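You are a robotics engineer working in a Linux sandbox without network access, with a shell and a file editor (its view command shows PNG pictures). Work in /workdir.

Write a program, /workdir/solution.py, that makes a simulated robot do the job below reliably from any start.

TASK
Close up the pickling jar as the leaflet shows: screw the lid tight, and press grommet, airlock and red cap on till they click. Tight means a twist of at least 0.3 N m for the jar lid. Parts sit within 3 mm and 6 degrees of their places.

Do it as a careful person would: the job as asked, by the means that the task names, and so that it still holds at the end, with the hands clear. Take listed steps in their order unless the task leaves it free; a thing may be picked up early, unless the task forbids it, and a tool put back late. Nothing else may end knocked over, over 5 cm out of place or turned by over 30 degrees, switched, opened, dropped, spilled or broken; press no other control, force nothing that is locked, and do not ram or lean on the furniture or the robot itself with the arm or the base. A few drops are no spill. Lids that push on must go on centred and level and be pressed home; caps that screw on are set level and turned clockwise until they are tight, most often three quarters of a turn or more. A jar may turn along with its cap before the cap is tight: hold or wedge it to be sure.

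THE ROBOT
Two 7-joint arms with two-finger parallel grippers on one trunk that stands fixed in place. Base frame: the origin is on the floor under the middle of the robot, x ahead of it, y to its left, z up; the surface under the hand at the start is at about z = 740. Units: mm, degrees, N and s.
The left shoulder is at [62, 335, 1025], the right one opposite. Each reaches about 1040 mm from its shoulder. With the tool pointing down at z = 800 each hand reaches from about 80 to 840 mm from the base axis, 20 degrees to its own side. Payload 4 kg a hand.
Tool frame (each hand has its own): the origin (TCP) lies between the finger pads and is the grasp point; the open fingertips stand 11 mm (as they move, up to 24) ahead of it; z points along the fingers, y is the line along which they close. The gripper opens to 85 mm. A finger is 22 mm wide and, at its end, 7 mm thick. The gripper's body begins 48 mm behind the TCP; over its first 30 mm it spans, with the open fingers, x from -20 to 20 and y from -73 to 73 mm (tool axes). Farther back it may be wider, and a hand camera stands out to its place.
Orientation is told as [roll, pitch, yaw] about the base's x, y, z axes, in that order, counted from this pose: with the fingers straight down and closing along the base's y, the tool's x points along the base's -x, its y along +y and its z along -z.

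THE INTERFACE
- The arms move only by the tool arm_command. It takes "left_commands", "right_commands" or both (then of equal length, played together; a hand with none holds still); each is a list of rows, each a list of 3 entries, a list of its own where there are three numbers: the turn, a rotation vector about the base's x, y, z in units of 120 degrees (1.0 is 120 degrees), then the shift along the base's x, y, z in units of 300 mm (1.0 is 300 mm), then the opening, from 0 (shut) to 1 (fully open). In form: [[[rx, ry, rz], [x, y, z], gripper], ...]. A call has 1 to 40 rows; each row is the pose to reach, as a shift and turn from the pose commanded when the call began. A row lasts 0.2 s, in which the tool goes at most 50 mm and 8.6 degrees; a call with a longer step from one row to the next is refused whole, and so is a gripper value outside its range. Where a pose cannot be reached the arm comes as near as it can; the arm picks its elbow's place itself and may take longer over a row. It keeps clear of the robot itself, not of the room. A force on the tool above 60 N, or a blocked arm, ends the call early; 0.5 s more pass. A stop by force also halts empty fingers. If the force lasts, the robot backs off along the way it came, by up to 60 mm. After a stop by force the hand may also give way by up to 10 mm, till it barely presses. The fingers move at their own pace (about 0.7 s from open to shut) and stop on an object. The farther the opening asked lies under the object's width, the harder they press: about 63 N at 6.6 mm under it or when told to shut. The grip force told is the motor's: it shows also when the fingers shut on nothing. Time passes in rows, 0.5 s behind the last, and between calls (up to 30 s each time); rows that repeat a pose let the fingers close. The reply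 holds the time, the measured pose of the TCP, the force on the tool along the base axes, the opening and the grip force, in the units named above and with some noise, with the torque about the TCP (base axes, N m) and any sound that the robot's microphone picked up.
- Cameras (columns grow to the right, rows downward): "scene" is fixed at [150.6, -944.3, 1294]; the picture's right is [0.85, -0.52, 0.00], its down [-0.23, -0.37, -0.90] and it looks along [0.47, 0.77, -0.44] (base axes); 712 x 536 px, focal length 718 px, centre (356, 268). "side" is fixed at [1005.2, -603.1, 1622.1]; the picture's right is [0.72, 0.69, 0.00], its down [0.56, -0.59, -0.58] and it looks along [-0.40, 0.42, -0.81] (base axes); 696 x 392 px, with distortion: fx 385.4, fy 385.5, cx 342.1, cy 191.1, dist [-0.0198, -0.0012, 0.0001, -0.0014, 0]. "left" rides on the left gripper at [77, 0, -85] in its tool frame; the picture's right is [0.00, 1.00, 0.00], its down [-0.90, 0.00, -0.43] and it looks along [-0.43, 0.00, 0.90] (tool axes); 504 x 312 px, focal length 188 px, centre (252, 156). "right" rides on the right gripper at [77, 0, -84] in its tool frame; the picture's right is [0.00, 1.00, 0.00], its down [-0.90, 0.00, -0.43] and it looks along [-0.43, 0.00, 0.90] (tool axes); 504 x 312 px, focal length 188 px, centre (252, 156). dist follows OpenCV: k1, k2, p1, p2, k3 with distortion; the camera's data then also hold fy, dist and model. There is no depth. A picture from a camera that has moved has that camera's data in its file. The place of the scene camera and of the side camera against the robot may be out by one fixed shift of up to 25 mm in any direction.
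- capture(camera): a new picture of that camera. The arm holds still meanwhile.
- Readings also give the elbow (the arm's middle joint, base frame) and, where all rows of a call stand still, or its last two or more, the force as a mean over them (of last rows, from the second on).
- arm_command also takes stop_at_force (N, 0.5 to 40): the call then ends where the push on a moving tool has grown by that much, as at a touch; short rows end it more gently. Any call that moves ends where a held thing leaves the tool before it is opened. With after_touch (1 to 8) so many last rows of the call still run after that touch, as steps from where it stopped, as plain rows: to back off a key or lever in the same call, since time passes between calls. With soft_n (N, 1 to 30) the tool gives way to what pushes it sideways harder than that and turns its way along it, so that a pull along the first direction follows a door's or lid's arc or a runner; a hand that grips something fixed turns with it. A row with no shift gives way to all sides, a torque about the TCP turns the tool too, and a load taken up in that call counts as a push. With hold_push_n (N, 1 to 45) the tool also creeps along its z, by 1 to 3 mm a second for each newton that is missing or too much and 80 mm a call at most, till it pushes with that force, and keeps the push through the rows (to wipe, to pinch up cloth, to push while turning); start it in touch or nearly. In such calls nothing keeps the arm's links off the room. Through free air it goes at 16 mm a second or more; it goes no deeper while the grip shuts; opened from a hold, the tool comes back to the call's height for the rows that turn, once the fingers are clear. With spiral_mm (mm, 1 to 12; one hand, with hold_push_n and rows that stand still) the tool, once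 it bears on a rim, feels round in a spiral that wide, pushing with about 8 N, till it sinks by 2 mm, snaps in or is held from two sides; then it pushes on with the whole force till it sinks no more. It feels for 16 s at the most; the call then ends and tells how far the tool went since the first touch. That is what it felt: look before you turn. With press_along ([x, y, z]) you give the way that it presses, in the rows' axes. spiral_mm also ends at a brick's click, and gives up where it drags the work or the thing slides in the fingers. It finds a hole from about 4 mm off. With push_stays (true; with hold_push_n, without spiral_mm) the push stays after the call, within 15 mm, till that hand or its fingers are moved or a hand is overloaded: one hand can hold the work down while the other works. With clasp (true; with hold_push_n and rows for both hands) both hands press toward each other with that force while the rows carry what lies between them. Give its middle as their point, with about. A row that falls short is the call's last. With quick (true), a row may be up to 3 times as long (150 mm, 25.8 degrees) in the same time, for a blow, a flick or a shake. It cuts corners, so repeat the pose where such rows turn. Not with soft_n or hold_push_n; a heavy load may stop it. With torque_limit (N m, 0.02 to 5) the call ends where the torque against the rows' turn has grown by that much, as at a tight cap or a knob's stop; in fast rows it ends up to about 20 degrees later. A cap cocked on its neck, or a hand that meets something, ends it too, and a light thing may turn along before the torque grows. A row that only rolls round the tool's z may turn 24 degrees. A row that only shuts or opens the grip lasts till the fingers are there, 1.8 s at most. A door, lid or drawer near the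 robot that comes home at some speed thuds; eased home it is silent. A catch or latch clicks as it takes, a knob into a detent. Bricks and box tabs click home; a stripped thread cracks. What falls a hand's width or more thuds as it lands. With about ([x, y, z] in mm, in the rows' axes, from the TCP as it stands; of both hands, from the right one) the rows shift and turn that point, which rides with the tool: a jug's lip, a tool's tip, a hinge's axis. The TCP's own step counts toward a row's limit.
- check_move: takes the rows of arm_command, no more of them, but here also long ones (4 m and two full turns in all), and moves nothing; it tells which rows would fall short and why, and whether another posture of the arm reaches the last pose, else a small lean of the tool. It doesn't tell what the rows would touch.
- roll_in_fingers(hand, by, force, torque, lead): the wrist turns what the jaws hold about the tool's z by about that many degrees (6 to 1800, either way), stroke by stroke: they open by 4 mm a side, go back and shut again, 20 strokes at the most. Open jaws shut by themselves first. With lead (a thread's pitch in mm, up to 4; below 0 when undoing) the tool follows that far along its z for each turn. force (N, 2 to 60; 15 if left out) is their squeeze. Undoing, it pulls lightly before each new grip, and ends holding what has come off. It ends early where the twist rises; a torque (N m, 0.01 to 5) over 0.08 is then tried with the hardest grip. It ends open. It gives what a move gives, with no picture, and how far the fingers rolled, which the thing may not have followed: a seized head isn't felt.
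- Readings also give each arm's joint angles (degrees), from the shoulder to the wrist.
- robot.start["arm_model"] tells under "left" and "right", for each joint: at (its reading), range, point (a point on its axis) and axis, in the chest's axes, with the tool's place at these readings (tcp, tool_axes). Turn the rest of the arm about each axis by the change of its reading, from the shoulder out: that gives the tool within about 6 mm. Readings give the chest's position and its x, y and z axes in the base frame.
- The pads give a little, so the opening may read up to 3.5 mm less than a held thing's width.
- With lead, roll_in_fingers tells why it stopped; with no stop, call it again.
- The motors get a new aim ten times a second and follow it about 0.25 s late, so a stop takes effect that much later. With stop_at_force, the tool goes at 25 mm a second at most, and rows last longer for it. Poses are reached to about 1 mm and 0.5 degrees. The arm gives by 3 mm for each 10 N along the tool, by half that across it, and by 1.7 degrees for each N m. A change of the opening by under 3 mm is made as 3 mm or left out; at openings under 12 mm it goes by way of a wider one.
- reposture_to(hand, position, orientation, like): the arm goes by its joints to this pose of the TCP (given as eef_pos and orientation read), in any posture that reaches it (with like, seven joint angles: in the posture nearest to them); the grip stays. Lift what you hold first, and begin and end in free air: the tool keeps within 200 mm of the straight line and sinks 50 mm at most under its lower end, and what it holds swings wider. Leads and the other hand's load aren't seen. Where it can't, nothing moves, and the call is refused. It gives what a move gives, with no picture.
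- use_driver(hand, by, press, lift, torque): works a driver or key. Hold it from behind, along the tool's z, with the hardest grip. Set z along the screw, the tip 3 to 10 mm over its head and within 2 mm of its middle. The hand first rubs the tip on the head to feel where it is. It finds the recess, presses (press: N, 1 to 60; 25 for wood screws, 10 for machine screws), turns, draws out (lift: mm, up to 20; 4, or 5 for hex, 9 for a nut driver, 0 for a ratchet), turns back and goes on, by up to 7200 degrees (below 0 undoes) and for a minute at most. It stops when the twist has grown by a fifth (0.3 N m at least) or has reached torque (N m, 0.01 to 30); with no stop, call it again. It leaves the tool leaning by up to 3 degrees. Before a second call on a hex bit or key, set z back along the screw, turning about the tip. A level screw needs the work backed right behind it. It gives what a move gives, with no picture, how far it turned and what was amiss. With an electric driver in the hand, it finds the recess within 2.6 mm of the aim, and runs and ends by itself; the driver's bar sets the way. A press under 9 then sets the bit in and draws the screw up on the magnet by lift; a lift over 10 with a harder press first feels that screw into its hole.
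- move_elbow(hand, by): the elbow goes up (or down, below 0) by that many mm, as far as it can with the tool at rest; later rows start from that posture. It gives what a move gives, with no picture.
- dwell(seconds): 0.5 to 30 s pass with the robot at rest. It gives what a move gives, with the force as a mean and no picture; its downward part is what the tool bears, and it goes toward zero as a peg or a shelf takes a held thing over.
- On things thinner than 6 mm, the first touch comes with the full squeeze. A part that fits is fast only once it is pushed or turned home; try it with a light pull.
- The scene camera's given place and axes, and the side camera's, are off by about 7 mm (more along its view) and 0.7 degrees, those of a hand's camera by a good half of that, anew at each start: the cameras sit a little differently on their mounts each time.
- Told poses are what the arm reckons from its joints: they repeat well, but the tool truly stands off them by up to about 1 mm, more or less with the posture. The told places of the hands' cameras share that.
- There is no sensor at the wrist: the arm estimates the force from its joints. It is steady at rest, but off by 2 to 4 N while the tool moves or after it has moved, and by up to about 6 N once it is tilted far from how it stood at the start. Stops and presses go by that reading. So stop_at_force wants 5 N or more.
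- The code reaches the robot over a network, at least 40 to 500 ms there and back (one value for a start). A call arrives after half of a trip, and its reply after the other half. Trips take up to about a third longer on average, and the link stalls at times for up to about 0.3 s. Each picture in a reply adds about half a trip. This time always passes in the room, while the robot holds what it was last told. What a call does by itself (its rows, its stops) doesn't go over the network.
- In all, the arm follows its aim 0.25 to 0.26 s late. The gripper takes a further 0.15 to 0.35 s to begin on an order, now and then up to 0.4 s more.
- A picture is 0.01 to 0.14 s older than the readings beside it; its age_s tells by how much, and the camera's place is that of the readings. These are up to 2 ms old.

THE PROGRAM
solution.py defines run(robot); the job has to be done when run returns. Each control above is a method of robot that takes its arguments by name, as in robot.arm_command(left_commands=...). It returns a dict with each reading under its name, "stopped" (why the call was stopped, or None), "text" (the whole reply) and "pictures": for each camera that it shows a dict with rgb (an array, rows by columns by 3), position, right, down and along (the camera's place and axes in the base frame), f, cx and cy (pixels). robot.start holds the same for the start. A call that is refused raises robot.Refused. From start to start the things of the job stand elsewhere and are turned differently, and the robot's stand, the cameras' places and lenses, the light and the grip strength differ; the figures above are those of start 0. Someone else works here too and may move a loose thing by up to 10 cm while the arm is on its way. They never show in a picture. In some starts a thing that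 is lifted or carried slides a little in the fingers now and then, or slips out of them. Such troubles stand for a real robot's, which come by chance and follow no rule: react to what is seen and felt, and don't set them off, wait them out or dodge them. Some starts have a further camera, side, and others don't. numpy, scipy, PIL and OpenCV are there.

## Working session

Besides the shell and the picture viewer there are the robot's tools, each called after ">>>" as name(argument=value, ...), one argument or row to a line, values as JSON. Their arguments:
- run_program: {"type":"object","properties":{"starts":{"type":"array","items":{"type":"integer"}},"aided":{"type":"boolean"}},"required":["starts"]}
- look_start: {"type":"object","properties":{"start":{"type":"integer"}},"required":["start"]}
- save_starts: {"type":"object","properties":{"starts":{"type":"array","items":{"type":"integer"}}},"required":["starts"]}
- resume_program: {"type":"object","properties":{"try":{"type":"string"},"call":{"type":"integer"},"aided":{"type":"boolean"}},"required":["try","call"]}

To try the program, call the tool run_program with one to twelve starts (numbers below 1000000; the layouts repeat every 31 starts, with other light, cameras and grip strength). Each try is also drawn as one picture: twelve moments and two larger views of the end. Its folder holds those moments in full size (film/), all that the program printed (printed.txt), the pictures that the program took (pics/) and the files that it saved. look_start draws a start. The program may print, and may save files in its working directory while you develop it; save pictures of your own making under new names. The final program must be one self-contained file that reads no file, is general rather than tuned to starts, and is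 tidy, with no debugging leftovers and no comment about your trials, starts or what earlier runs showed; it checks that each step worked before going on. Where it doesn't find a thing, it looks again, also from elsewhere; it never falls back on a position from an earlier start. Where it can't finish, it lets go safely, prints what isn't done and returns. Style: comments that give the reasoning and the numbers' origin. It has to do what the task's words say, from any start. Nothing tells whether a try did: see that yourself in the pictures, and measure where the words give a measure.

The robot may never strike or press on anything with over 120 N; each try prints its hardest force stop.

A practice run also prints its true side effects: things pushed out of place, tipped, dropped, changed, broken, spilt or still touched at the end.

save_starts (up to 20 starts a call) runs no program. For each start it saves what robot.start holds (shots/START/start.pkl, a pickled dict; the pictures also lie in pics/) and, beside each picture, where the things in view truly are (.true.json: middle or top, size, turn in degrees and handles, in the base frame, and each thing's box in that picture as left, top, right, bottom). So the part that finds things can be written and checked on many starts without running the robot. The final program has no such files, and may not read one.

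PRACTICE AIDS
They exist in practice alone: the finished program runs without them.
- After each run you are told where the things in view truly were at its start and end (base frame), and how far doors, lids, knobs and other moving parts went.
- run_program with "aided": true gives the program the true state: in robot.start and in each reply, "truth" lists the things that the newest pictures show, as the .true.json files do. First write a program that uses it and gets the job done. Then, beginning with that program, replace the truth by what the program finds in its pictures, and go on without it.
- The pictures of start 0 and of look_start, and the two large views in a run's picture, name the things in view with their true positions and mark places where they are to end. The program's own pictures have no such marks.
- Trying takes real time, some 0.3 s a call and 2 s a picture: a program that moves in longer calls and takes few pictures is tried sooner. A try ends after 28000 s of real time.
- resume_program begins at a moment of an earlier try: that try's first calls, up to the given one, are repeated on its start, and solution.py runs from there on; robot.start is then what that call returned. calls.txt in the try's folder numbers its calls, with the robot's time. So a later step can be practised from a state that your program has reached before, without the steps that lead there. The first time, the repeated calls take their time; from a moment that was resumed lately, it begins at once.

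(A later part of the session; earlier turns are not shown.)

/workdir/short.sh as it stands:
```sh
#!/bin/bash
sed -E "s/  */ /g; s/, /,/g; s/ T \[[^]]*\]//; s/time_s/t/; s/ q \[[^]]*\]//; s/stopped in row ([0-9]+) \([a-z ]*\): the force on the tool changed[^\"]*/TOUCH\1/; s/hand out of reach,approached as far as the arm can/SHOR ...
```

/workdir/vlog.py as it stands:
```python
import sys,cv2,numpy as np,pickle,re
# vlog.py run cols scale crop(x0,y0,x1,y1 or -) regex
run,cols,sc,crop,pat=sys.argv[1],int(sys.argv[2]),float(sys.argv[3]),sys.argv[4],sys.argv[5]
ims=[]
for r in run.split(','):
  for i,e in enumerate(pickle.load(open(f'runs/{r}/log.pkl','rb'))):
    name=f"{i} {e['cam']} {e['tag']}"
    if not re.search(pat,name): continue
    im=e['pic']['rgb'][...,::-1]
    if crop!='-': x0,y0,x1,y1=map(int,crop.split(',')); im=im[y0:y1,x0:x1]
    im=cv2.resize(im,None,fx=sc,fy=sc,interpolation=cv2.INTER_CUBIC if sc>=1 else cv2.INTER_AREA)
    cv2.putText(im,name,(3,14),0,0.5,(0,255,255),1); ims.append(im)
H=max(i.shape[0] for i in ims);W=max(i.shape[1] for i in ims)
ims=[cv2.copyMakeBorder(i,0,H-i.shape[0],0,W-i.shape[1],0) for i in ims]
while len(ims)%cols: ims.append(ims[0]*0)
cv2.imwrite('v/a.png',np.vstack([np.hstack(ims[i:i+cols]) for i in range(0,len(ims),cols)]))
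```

```bash
cd /workdir/runs
python3 - <<'E'
import re
for s in (33,95):
    print('=====',s)
    prev=None
    for l in open(f'008_start{s}/dbg.txt'):
        m=re.match(r"(\d+) (\w+) \[.*?\] (\[.*?\]) (\[.*?\]) F (\[.*?\]) T (\[.*?\]) w ([\d.]+) ([\d.]+) q .*? \{(.*)",l)
        if m: prev=m; ev=('heard' in l or 'stopped' in l or 'reach' in l); 
        if 'TRUE' in l and prev:
            m=prev; ex=m.group(9); e=re.findall(r"'heard': '[^']*'|torque[^'\"]*|out of reach",ex)
            T=eval(m.group(6)); F=eval(m.group(5))
            if 'jar (' in l: continue
            print(m.group(1),'z',eval(m.group(3))[2],'Fz',F[2],'Tz',T[2],'w',m.group(7),int(float(m.group(8))),'STOP' if 'stopped' in ex else '',e[:1] or '',re.sub(r'\.0| ','',l[8:].strip())); prev=None
        elif m and ('heard' in l): print(m.group(1),eval(m.group(5)),re.findall(r"'heard': '[^']*'",l))
E
```

```text
===== 33
11 z 919.9 Fz -1.2 Tz 0.02 w 10.3 52   jargasket([701,-99,901],9,170,[889,912])
15 z 878.3 Fz 1.8 Tz -0.08 w 10.3 52 STOP  jargasket([701,-100,858],9,169,[847,870])
19 z 933.6 Fz 1.0 Tz 0.04 w 17.9 0   jargasket([700,-100,854],0,170,[849,859])
28 z 929.7 Fz 0.0 Tz -0.07 w 37.5 51   jarlid([700,-99,902],2,-49,[884,921])
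32 z 895.0 Fz -0.2 Tz -0.13 w 37.5 51 STOP  jarlid([700,-100,868],0,-48,[851,885])
35 z 933.5 Fz -0.7 Tz 0.03 w 60.5 0   jarlid([700,-100,868],0,-48,[851,885])
43 z 895.1 Fz 0.7 Tz -0.03 w 38.0 51   jarlid([700,-100,867],0,-118,[850,884])
45 z 894.2 Fz -1.0 Tz 0.08 w 38.0 50   jarlid([700,-100,867],0,172,[849,884])
47 z 893.7 Fz -0.1 Tz -0.1 w 38.0 50   jarlid([700,-100,866],0,102,[849,883])
49 z 892.7 Fz -0.1 Tz -0.15 w 38.0 51   jarlid([700,-101,865],0,32,[848,882])
54 z 892.6 Fz -0.3 Tz 0.03 w 37.5 50   jarlid([700,-100,864],0,-38,[847,881])
56 z 891.9 Fz -0.4 Tz -0.14 w 37.5 51   jarlid([701,-100,864],0,-108,[846,881])
58 z 891.0 Fz 0.6 Tz -0.17 w 37.5 51   jarlid([701,-101,863],0,-177,[846,880])
60 z 890.4 Fz -0.3 Tz -0.06 w 37.5 50   jarlid([700,-101,862],0,112,[845,879])
65 z 890.2 Fz 0.8 Tz -0.08 w 36.3 52   jarlid([700,-100,861],0,42,[844,878])
67 z 889.7 Fz 0.1 Tz -0.06 w 36.3 51   jarlid([700,-100,860],0,-28,[843,878])
69 z 889.1 Fz 0.7 Tz -0.18 w 36.3 51 STOP ['torque grew by the amount asked; the commanded pose is now the measured one'] jarlid([701,-101,860],0,-56,[843,877])
73 z 929.9 Fz -0.1 Tz -0.16 w 60.5 0   jarlid([701,-100,860],0,-55,[843,877])
81 z 927.0 Fz 1.0 Tz 0.02 w 20.0 10   grommet([699,-98,900],0,-96,[891,908])
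83 z 908.7 Fz -0.4 Tz -0.17 w 22.3 18 STOP  grommet([700,-100,883],0,-95,[874,891])
89 [-5.9, -4.3, 23.9] ["'heard': 'snap'"]
91 z 938.9 Fz 0.0 Tz -0.12 w 0.0 41   grommet([701,-100,877],0,-117,[868,885])
101 z 956.5 Fz 3.3 Tz 0.4 w 32.9 51   airlock([700,-101,945],1,-151,[905,984])
104 z 955.9 Fz 3.8 Tz 0.24 w 32.9 52   airlock([700,-99,944],1,-151,[905,984])
106 z 913.3 Fz 3.7 Tz 0.36 w 32.4 52 STOP  airlock([701,-99,902],1,-151,[862,942])
108 z 913.2 Fz 10.9 Tz 0.38 w 32.4 51   airlock([701,-99,902],1,-151,[862,942])
110 z 912.8 Fz 20.6 Tz 0.19 w 32.4 52   airlock([701,-99,902],1,-151,[862,942])
112 z 912.5 Fz 30.5 Tz 0.18 w 32.4 51   airlock([701,-99,901],1,-150,[861,941])
114 [-13.3, -12.9, 44.3] ["'heard': 'snap'"]
114 z 911.1 Fz 44.3 Tz 0.32 w 32.4 51  ["'heard': 'snap'"] airlock([701,-99,901],1,-150,[861,940])
117 z 948.6 Fz 2.7 Tz 0.22 w 60.5 0   airlock([701,-100,901],0,-150,[861,940])
128 z 1011.0 Fz 0.7 Tz -0.03 w 20.7 19   floatcup([700,-100,977],0,78,[960,993])
131 z 966.7 Fz 0.8 Tz 0.18 w 20.7 18 STOP  floatcup([701,-100,932],0,78,[915,948])
135 z 996.9 Fz 1.8 Tz 0.07 w 45.3 0   floatcup([701,-101,914],0,77,[897,930])
145 z 985.6 Fz 0.4 Tz -0.18 w 40.7 51   airlockcap([699,-100,963],0,87,[957,968])
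148 [1.0, -0.7, 2.5] ["'heard': 'snap'"]
148 z 960.4 Fz 2.5 Tz 0.02 w 40.7 51 STOP ["'heard': 'snap'"] airlockcap([701,-100,938],0,87,[932,943])
151 z 980.5 Fz 0.7 Tz 0.0 w 55.2 0   airlockcap([701,-100,938],0,87,[932,943])
156 z 969.0 Fz 9.9 Tz 0.01 w 0.0 41   airlockcap([701,-99,938],0,87,[932,943])
158 [-4.8, -2.9, 20.5] ["'heard': 'pop'"]
158 z 969.0 Fz 20.5 Tz -0.04 w 0.0 41  ["'heard': 'pop'"] airlockcap([702,-99,938],1,87,[932,943])
160 [-1.0, -0.6, 1.4] ["'heard': 'snap'"]
161 z 999.3 Fz -0.4 Tz -0.03 w 0.0 41   glassweight([710,225,759],0,-75,[748,771])
===== 95
13 z 917.1 Fz 0.3 Tz 0.19 w 36.8 3   jargasket([701,-100,897],0,170,[892,902])
17 z 873.2 Fz 0.0 Tz 0.24 w 36.8 2 STOP  jargasket([700,-100,854],0,170,[849,859])
21 z 931.0 Fz -0.6 Tz 0.17 w 65.6 0   jargasket([699,-100,854],0,175,[849,859])
30 z 929.3 Fz -1.3 Tz 0.3 w 38.0 52   jarlid([700,-99,902],3,-49,[883,921])
34 z 907.3 Fz 2.1 Tz 0.1 w 37.6 52 STOP  jarlid([701,-100,875],1,-48,[858,892])
37 z 940.7 Fz -1.0 Tz 0.25 w 60.4 0   jarlid([700,-99,868],0,-47,[851,885])
45 z 895.3 Fz -0.1 Tz 0.08 w 38.0 53   jarlid([700,-99,867],0,-117,[850,884])
47 z 894.3 Fz 1.3 Tz 0.07 w 38.0 53   jarlid([700,-99,866],0,173,[849,883])
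49 z 893.8 Fz 0.5 Tz -0.02 w 38.0 53   jarlid([700,-99,866],0,103,[849,883])
51 z 893.1 Fz 0.4 Tz -0.12 w 38.0 53   jarlid([700,-99,865],0,33,[848,882])
56 z 893.0 Fz 0.3 Tz 0.02 w 37.6 53   jarlid([700,-99,864],0,-37,[847,881])
58 z 892.4 Fz 0.8 Tz -0.07 w 37.6 53   jarlid([700,-99,863],0,-107,[846,880])
60 z 891.6 Fz 0.6 Tz 0.1 w 37.6 53   jarlid([700,-99,863],0,-177,[846,880])
62 z 891.0 Fz 1.4 Tz 0.2 w 37.6 54   jarlid([701,-100,862],0,113,[845,879])
67 z 890.6 Fz -0.6 Tz -0.09 w 36.4 52   jarlid([701,-100,861],0,43,[844,878])
69 z 889.8 Fz 0.7 Tz -0.14 w 36.4 52   jarlid([700,-100,860],0,-27,[843,877])
71 z 889.7 Fz 0.7 Tz -0.09 w 36.4 52 STOP ['torque grew by the amount asked; the commanded pose is now the measured one'] jarlid([700,-99,860],0,-54,[843,877])
75 z 929.3 Fz 0.3 Tz 0.02 w 60.0 0   jarlid([700,-99,860],0,-54,[843,877])
83 z 925.0 Fz -0.9 Tz 0.05 w 21.2 15   grommet([700,-100,899],0,-94,[891,908])
85 z 904.3 Fz 1.0 Tz 0.06 w 22.4 17 STOP  grommet([700,-100,878],0,-94,[869,886])
91 [-6.1, -3.7, 24.8] ["'heard': 'snap'"]
93 z 938.5 Fz -1.9 Tz 0.13 w 0.0 42   grommet([700,-99,877],0,-94,[868,885])
103 z 957.7 Fz 0.6 Tz -0.08 w 32.4 15   airlock([701,-99,945],1,-149,[905,985])
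106 z 957.1 Fz -0.7 Tz -0.02 w 32.4 15   airlock([700,-100,945],1,-149,[905,985])
108 z 913.1 Fz 2.3 Tz 0.4 w 32.4 15 STOP  airlock([700,-100,902],0,-149,[862,942])
110 z 912.8 Fz 7.8 Tz 0.11 w 32.4 16   airlock([701,-99,902],0,-149,[862,941])
112 [-3.4, -1.4, 13.1] ["'heard': 'snap'"]
112 z 905.3 Fz 13.1 Tz 0.32 w 32.4 16  ["'heard': 'snap'"] airlock([700,-99,901],0,-150,[861,940])
116 z 975.5 Fz -1.4 Tz 0.04 w 59.6 0   airlock([700,-99,901],0,-150,[861,940])
127 z 1011.6 Fz -0.9 Tz 0.04 w 18.0 0   floatcup([804,-392,756],0,53,[740,773])
130 z 966.4 Fz 1.2 Tz -0.02 w 18.0 0 STOP  floatcup([804,-392,756],0,53,[740,773])
134 z 996.1 Fz -0.7 Tz 0.13 w 44.8 0   floatcup([804,-392,756],0,53,[740,773])
144 z 985.2 Fz -0.3 Tz 0.01 w 40.4 19   airlockcap([699,-101,964],0,80,[958,969])
147 z 960.3 Fz 2.4 Tz -0.09 w 40.0 18 STOP  airlockcap([699,-100,939],0,78,[933,945])
150 z 979.0 Fz 0.1 Tz 0.06 w 55.6 0   airlockcap([700,-100,939],0,81,[933,944])
155 z 969.6 Fz 9.6 Tz 0.13 w 0.0 43   airlockcap([700,-100,939],0,81,[933,944])
157 [-4.7, -2.1, 20.4] ["'heard': 'snap, pop'"]
157 z 968.6 Fz 20.4 Tz -0.01 w 0.0 43  ["'heard': 'snap, pop'"] airlockcap([701,-99,938],0,80,[932,943])
159 [-1.1, -0.6, -1.2] ["'heard': 'snap'"]
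160 z 998.8 Fz 0.3 Tz -0.08 w 0.0 43   glassweight([710,225,759],0,-75,[748,771])
```

```bash
cd /workdir; python3 vlog.py 008_start33 6 2 180,40,335,250 'right gasket (over|done)|left gasket (held|done)|right airlock (held|over|done)|left airlock (over2|done)|cup (over|done)|left cup in|cap (over|done)'
```

```text
(no output)
```

View /workdir/v/a.png

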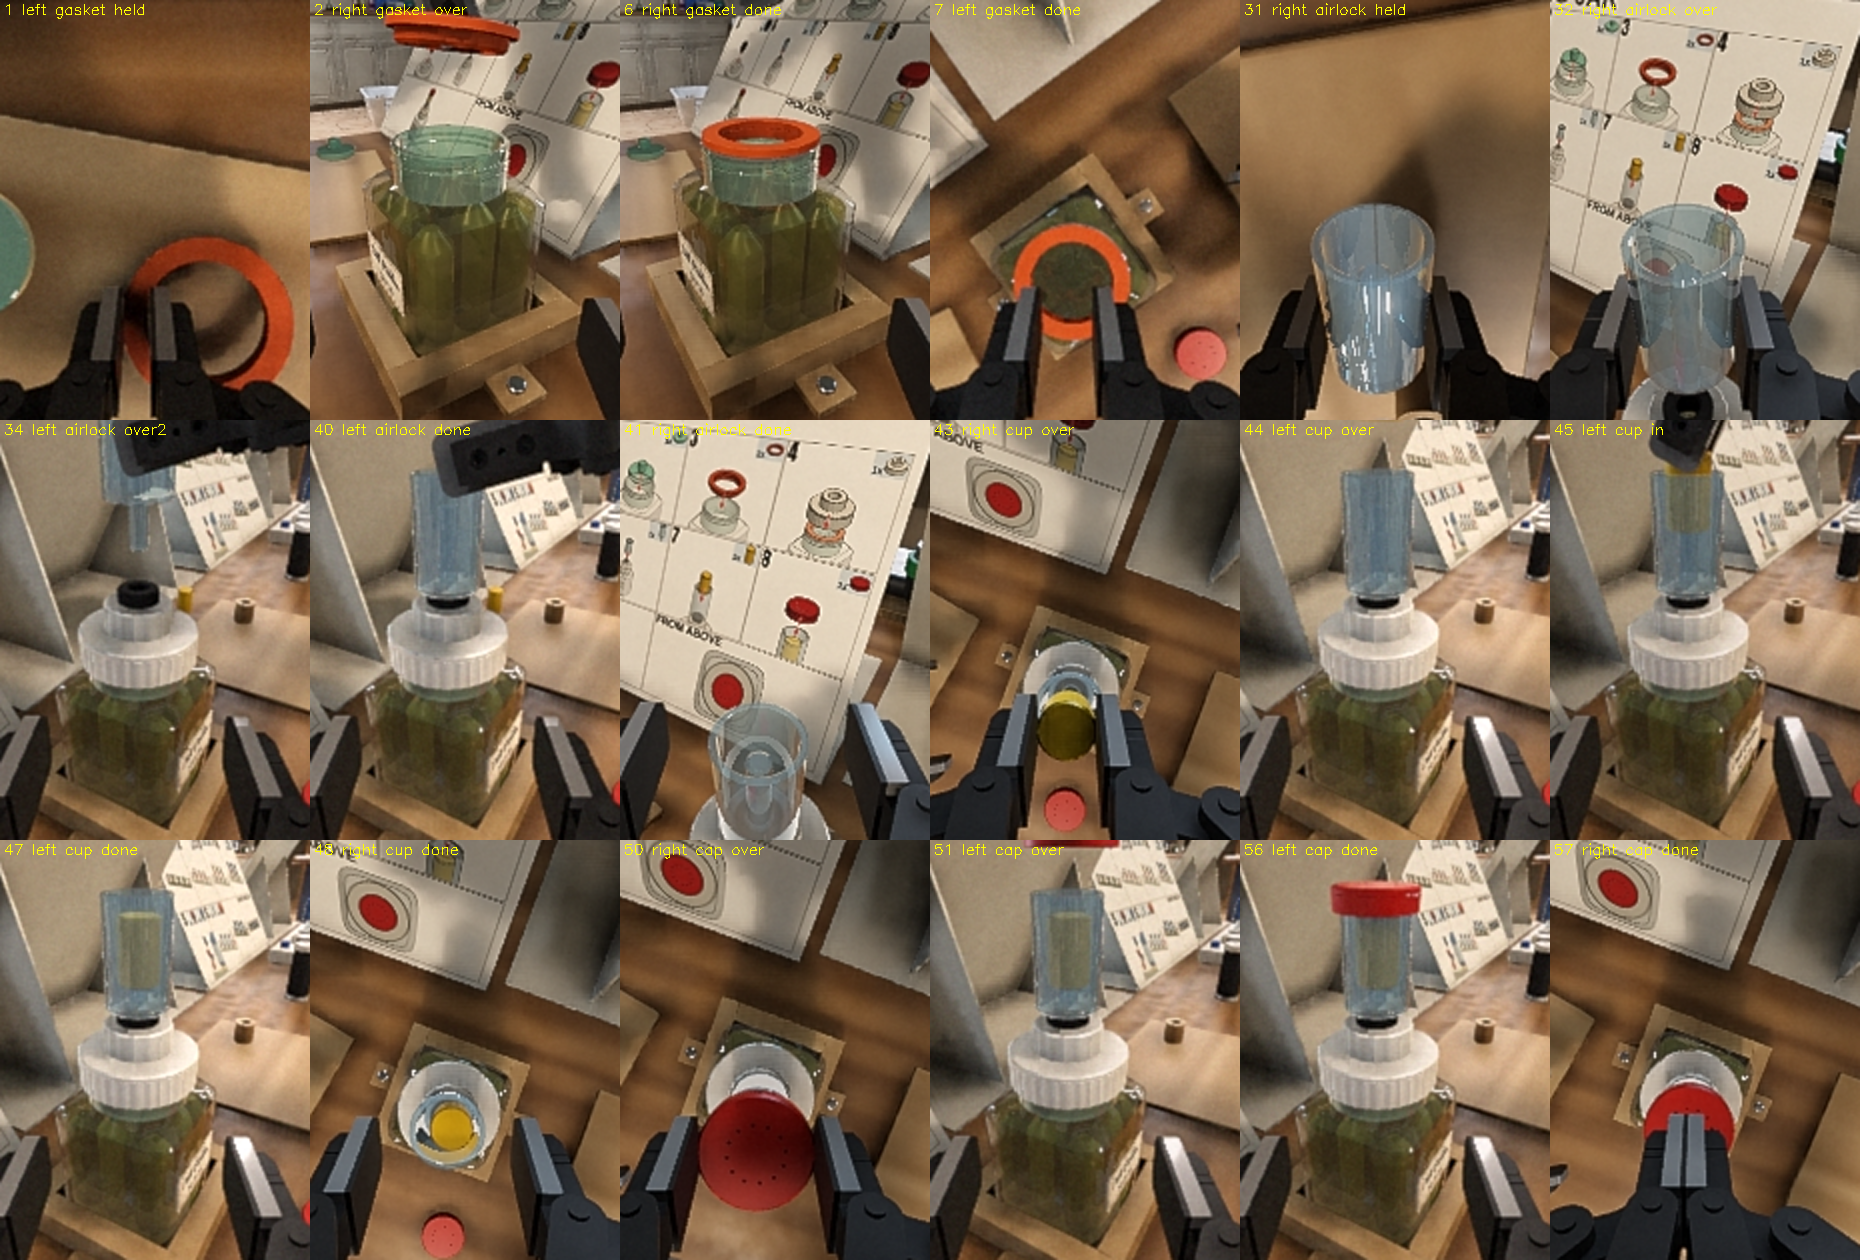

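```bash
cd /workdir
python3 vlog.py 008_start95 6 2 170,40,335,250 'gasket (held|over|in)|right float cup'; grep -E '^12[0-4] ' runs/008_start95/dbg.txt | ./short.sh; python3 -c "
import pickle
for i,e in enumerate(pickle.load(open('runs/008_start95/log.pkl','rb'))):
    if 'cup' in e['tag']: print(i,e['tag'],[t['centre'] for t in e['truth'] if t['name']=='float cup'])"
```

```text
120 right [ 784.5 -379. 944.2] [784.6,-378.9,944.0] [-0.2,24.9,179.5] F [-1.6,0.2,0.1] w 42.8 0.1 {'t': 174.8}
121 right [ 784.5 -379. 834.2] [785.1,-378.2,834.8] [0.0,25.0,179.8] F [-0.4,-1.0,-0.5] w 42.8 0.1 {'t': 176.2}
123 right [ 787.3 -379. 790.7] [789.8,-379.1,796.8] [0.2,25.4,179.8] F [-1.6,-1.1,7.4] w 42.8 1.7 {'t': 177.4}
124 right [ 787.3 -379. 790.7] [790.6,-380.2,798.8] [0.3,25.8,179.7] F [-0.7,-2.2,7.9] w 18.0 0.9 {'t': 178.9}
40 float cup [[793.0, -379.0, 756.0]]
41 cup over [[804.0, -392.0, 756.0]]
42 cup over [[804.0, -392.0, 756.0]]
43 cup in [[804.0, -392.0, 756.0]]
44 cup in [[804.0, -392.0, 756.0]]
45 cup done [[804.0, -392.0, 756.0]]
46 cup done [[804.0, -392.0, 756.0]]
```

View /workdir/v/a.png

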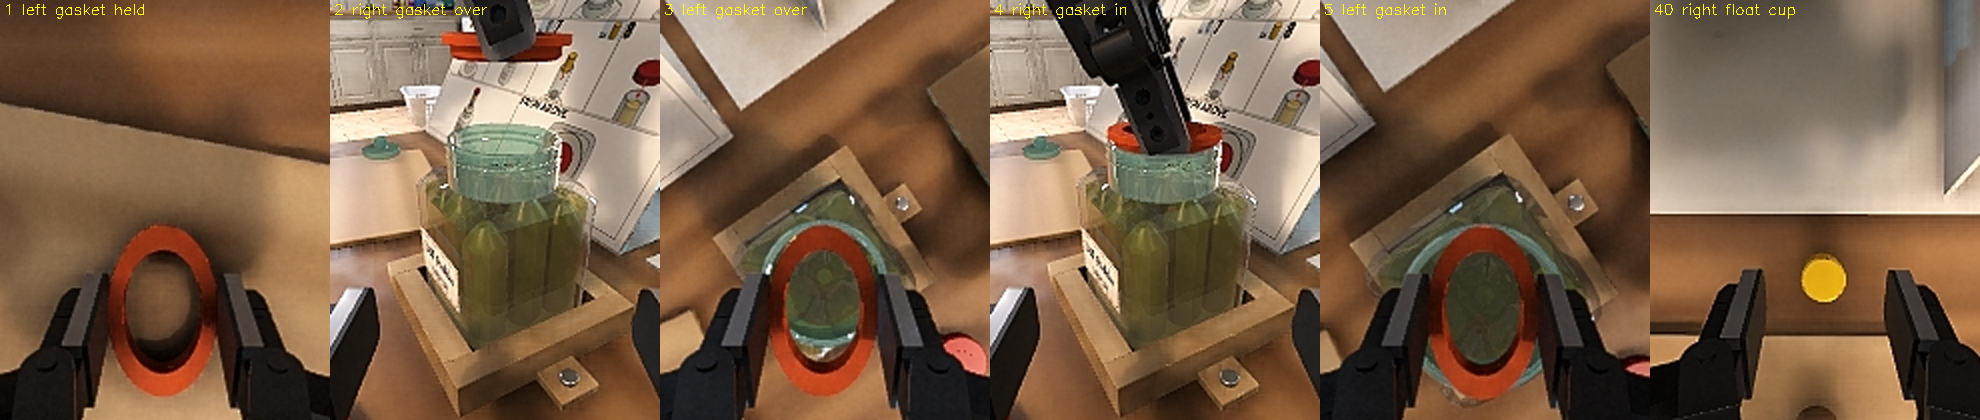

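```bash
cd /workdir; ls; cat lib0.py
```

```text
allt.pkl
e2.py
e3.py
e4.py
lib0.py
mont.py
ortho.py
pics
runs
short.sh
shots
solution.py
start0
tab.py
v
vlog.py
import numpy as np, pickle, time
from scipy.spatial.transform import Rotation as Rot
R0=np.diag([-1.,1,-1])
def rv(v): return Rot.from_rotvec(np.asarray(v,float),degrees=True).as_matrix()
def ori(yaw=0,tilt=0,az=0):
    "tool z tips by tilt toward azimuth az"
    a=np.radians(az)
    return rv(np.array([np.sin(a),-np.cos(a),0])*tilt)@rv([0,0,yaw])@R0
def pose(r,h):
    return np.array(r[h+'_eef_pos']),Rot.from_euler('xyz',r[h+'_orientation'],degrees=True).as_matrix()@R0
def split(R,near):
    z=R[:,2]; ax=np.cross([0,0,-1.],z); s=np.linalg.norm(ax)
    lean=ax/s*np.degrees(np.arctan2(s,-z[2])) if s>1e-9 else np.zeros(3)
    Y=rv(-lean)@R@R0; yaw=np.degrees(np.arctan2(Y[1,0],Y[0,0]))
    return lean,(yaw-near+180)%360-180+near
def L(*a):
    with open('dbg.txt','a') as f: print(*a,file=f)
def fk(m,q):
    R=np.eye(3); t=np.zeros(3); P=[];A=[]
    for i in range(7):
        a=np.array(m['axis'][i]); p=np.array(m['point'][i]); A.append(R@a); P.append(R@p+t)
        Q=rv(a/np.linalg.norm(a)*(q[i]-m['at'][i])); t=R@(p-Q@p)+t; R=R@Q
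    return R@np.array(m['tcp'])+t+[0,0,1024.8],R@np.array(m['tool_axes']).T,np.array(P)+[0,0,1024.8],np.array(A)
class Rig:
    def other(s,name,h,**k):
        s.r=r=getattr(s.robot,name)(hand=h,**k); s.n+=1; s.cmd[h]=pose(r,h); s.g[h]=min(1,max(0,r[h+'_grip_width']/85))
        L(s.n,name,h,r[h+'_eef_pos'],r[h+'_orientation'],'F',r[h+'_contact_force'],'T',r[h+'_torque'],'w',r[h+'_grip_width'],r[h+'_joint angles'],{a:b for a,b in r.items() if not a.startswith(('left_','right_','chest','text','truth','pictures','left j','right j')) and b is not None}); return r
    def tr(s,name):
        t=s.truth.get(name); L('   TRUE',name,t and (t['centre'],t['tilt'],t['yaw'],t['foot_top_z']))
    def __init__(s,robot):
        s.robot=robot; s.r=robot.start; s.cmd={h:pose(s.r,h) for h in('left','right')}
        s.g={h:s.r[h+'_grip_width']/85.3 for h in('left','right')}; s.g={h:min(1,max(0,v)) for h,v in s.g.items()}
        s.n=0; s.log=[]; s.truth={t['name']:t for t in robot.start.get('truth',[])}
    def rows(s,h,p,R,step=45,turn=8):
        p0,Ra=s.cmd[h]; l0,y0=split(Ra,155); l1,y1=split(R,155)
        n=int(max(np.linalg.norm(p-p0)/step,(abs(y1-y0)+np.linalg.norm(l1-l0))/turn))+1
        return [(p0+(p-p0)*t,rv(l0+(l1-l0)*t)@rv([0,0,y0+(y1-y0)*t])@R0) for t in np.arange(1,n+1)/n]
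    def play(s,paths,**k):
        n=max(len(v) for v in paths.values())
        paths={h:v+[v[-1]]*(n-len(v)) for h,v in paths.items()}
        for i in range(0,n,20):
            a={}
            for h,v in paths.items():
                p0,Ra=s.cmd[h]
                a[h+'_commands']=[[list(Rot.from_matrix(R@Ra.T).as_rotvec(degrees=True)/120),list((p-p0)/300),s.g[h]] for p,R in v[i:i+20]]
                s.cmd[h]=v[i:i+20][-1]
            s.r=r=s.robot.arm_command(**a,**k); s.n+=1
            if r['stopped'] or 'hold_push_n' in k or any('out of reach' in a for a in r):
                for h in paths: s.cmd[h]=pose(r,h)
                break
        extra={a:b for a,b in r.items() if not a.startswith(('left_','right_','chest','text','truth','pictures','left j','right j')) and b is not None}
        for h in paths: L(s.n,h,np.round(paths[h][-1][0],1),r[h+'_eef_pos'],r[h+'_orientation'],'F',r[h+'_contact_force'],'T',r[h+'_torque'],'w',r[h+'_grip_width'],r[h+'_grip_force'],'q',np.round(r[h+'_joint angles']).astype(int).tolist(),extra)
        return r
    def move(s,h,p=None,R=None,step=45,turn=8,**k):
        p=s.cmd[h][0] if p is None else np.array(p,float); R=s.cmd[h][1] if R is None else R
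        return s.play({h:s.rows(h,p,R,step,turn)},**k)
    def by(s,h,d,**k): return s.move(h,s.cmd[h][0]+d,**k)
    def grip(s,h,w):
        s.g[h]=w/85; return s.play({h:[s.cmd[h]]})
    def cap(s,c,tag=''):
        r=s.robot.capture(camera=c); s.n+=1
        for t in r.get('truth',[]): s.truth[t['name']]=t
        s.log.append(dict(tag=tag,cam=c,pic=r['pictures'][c],left=pose(s.r,'left'),right=pose(s.r,'right'),w={h:s.r[h+'_grip_width'] for h in('left','right')},truth=r.get('truth')))
        pickle.dump(s.log,open('log.pkl','wb')); return r
```

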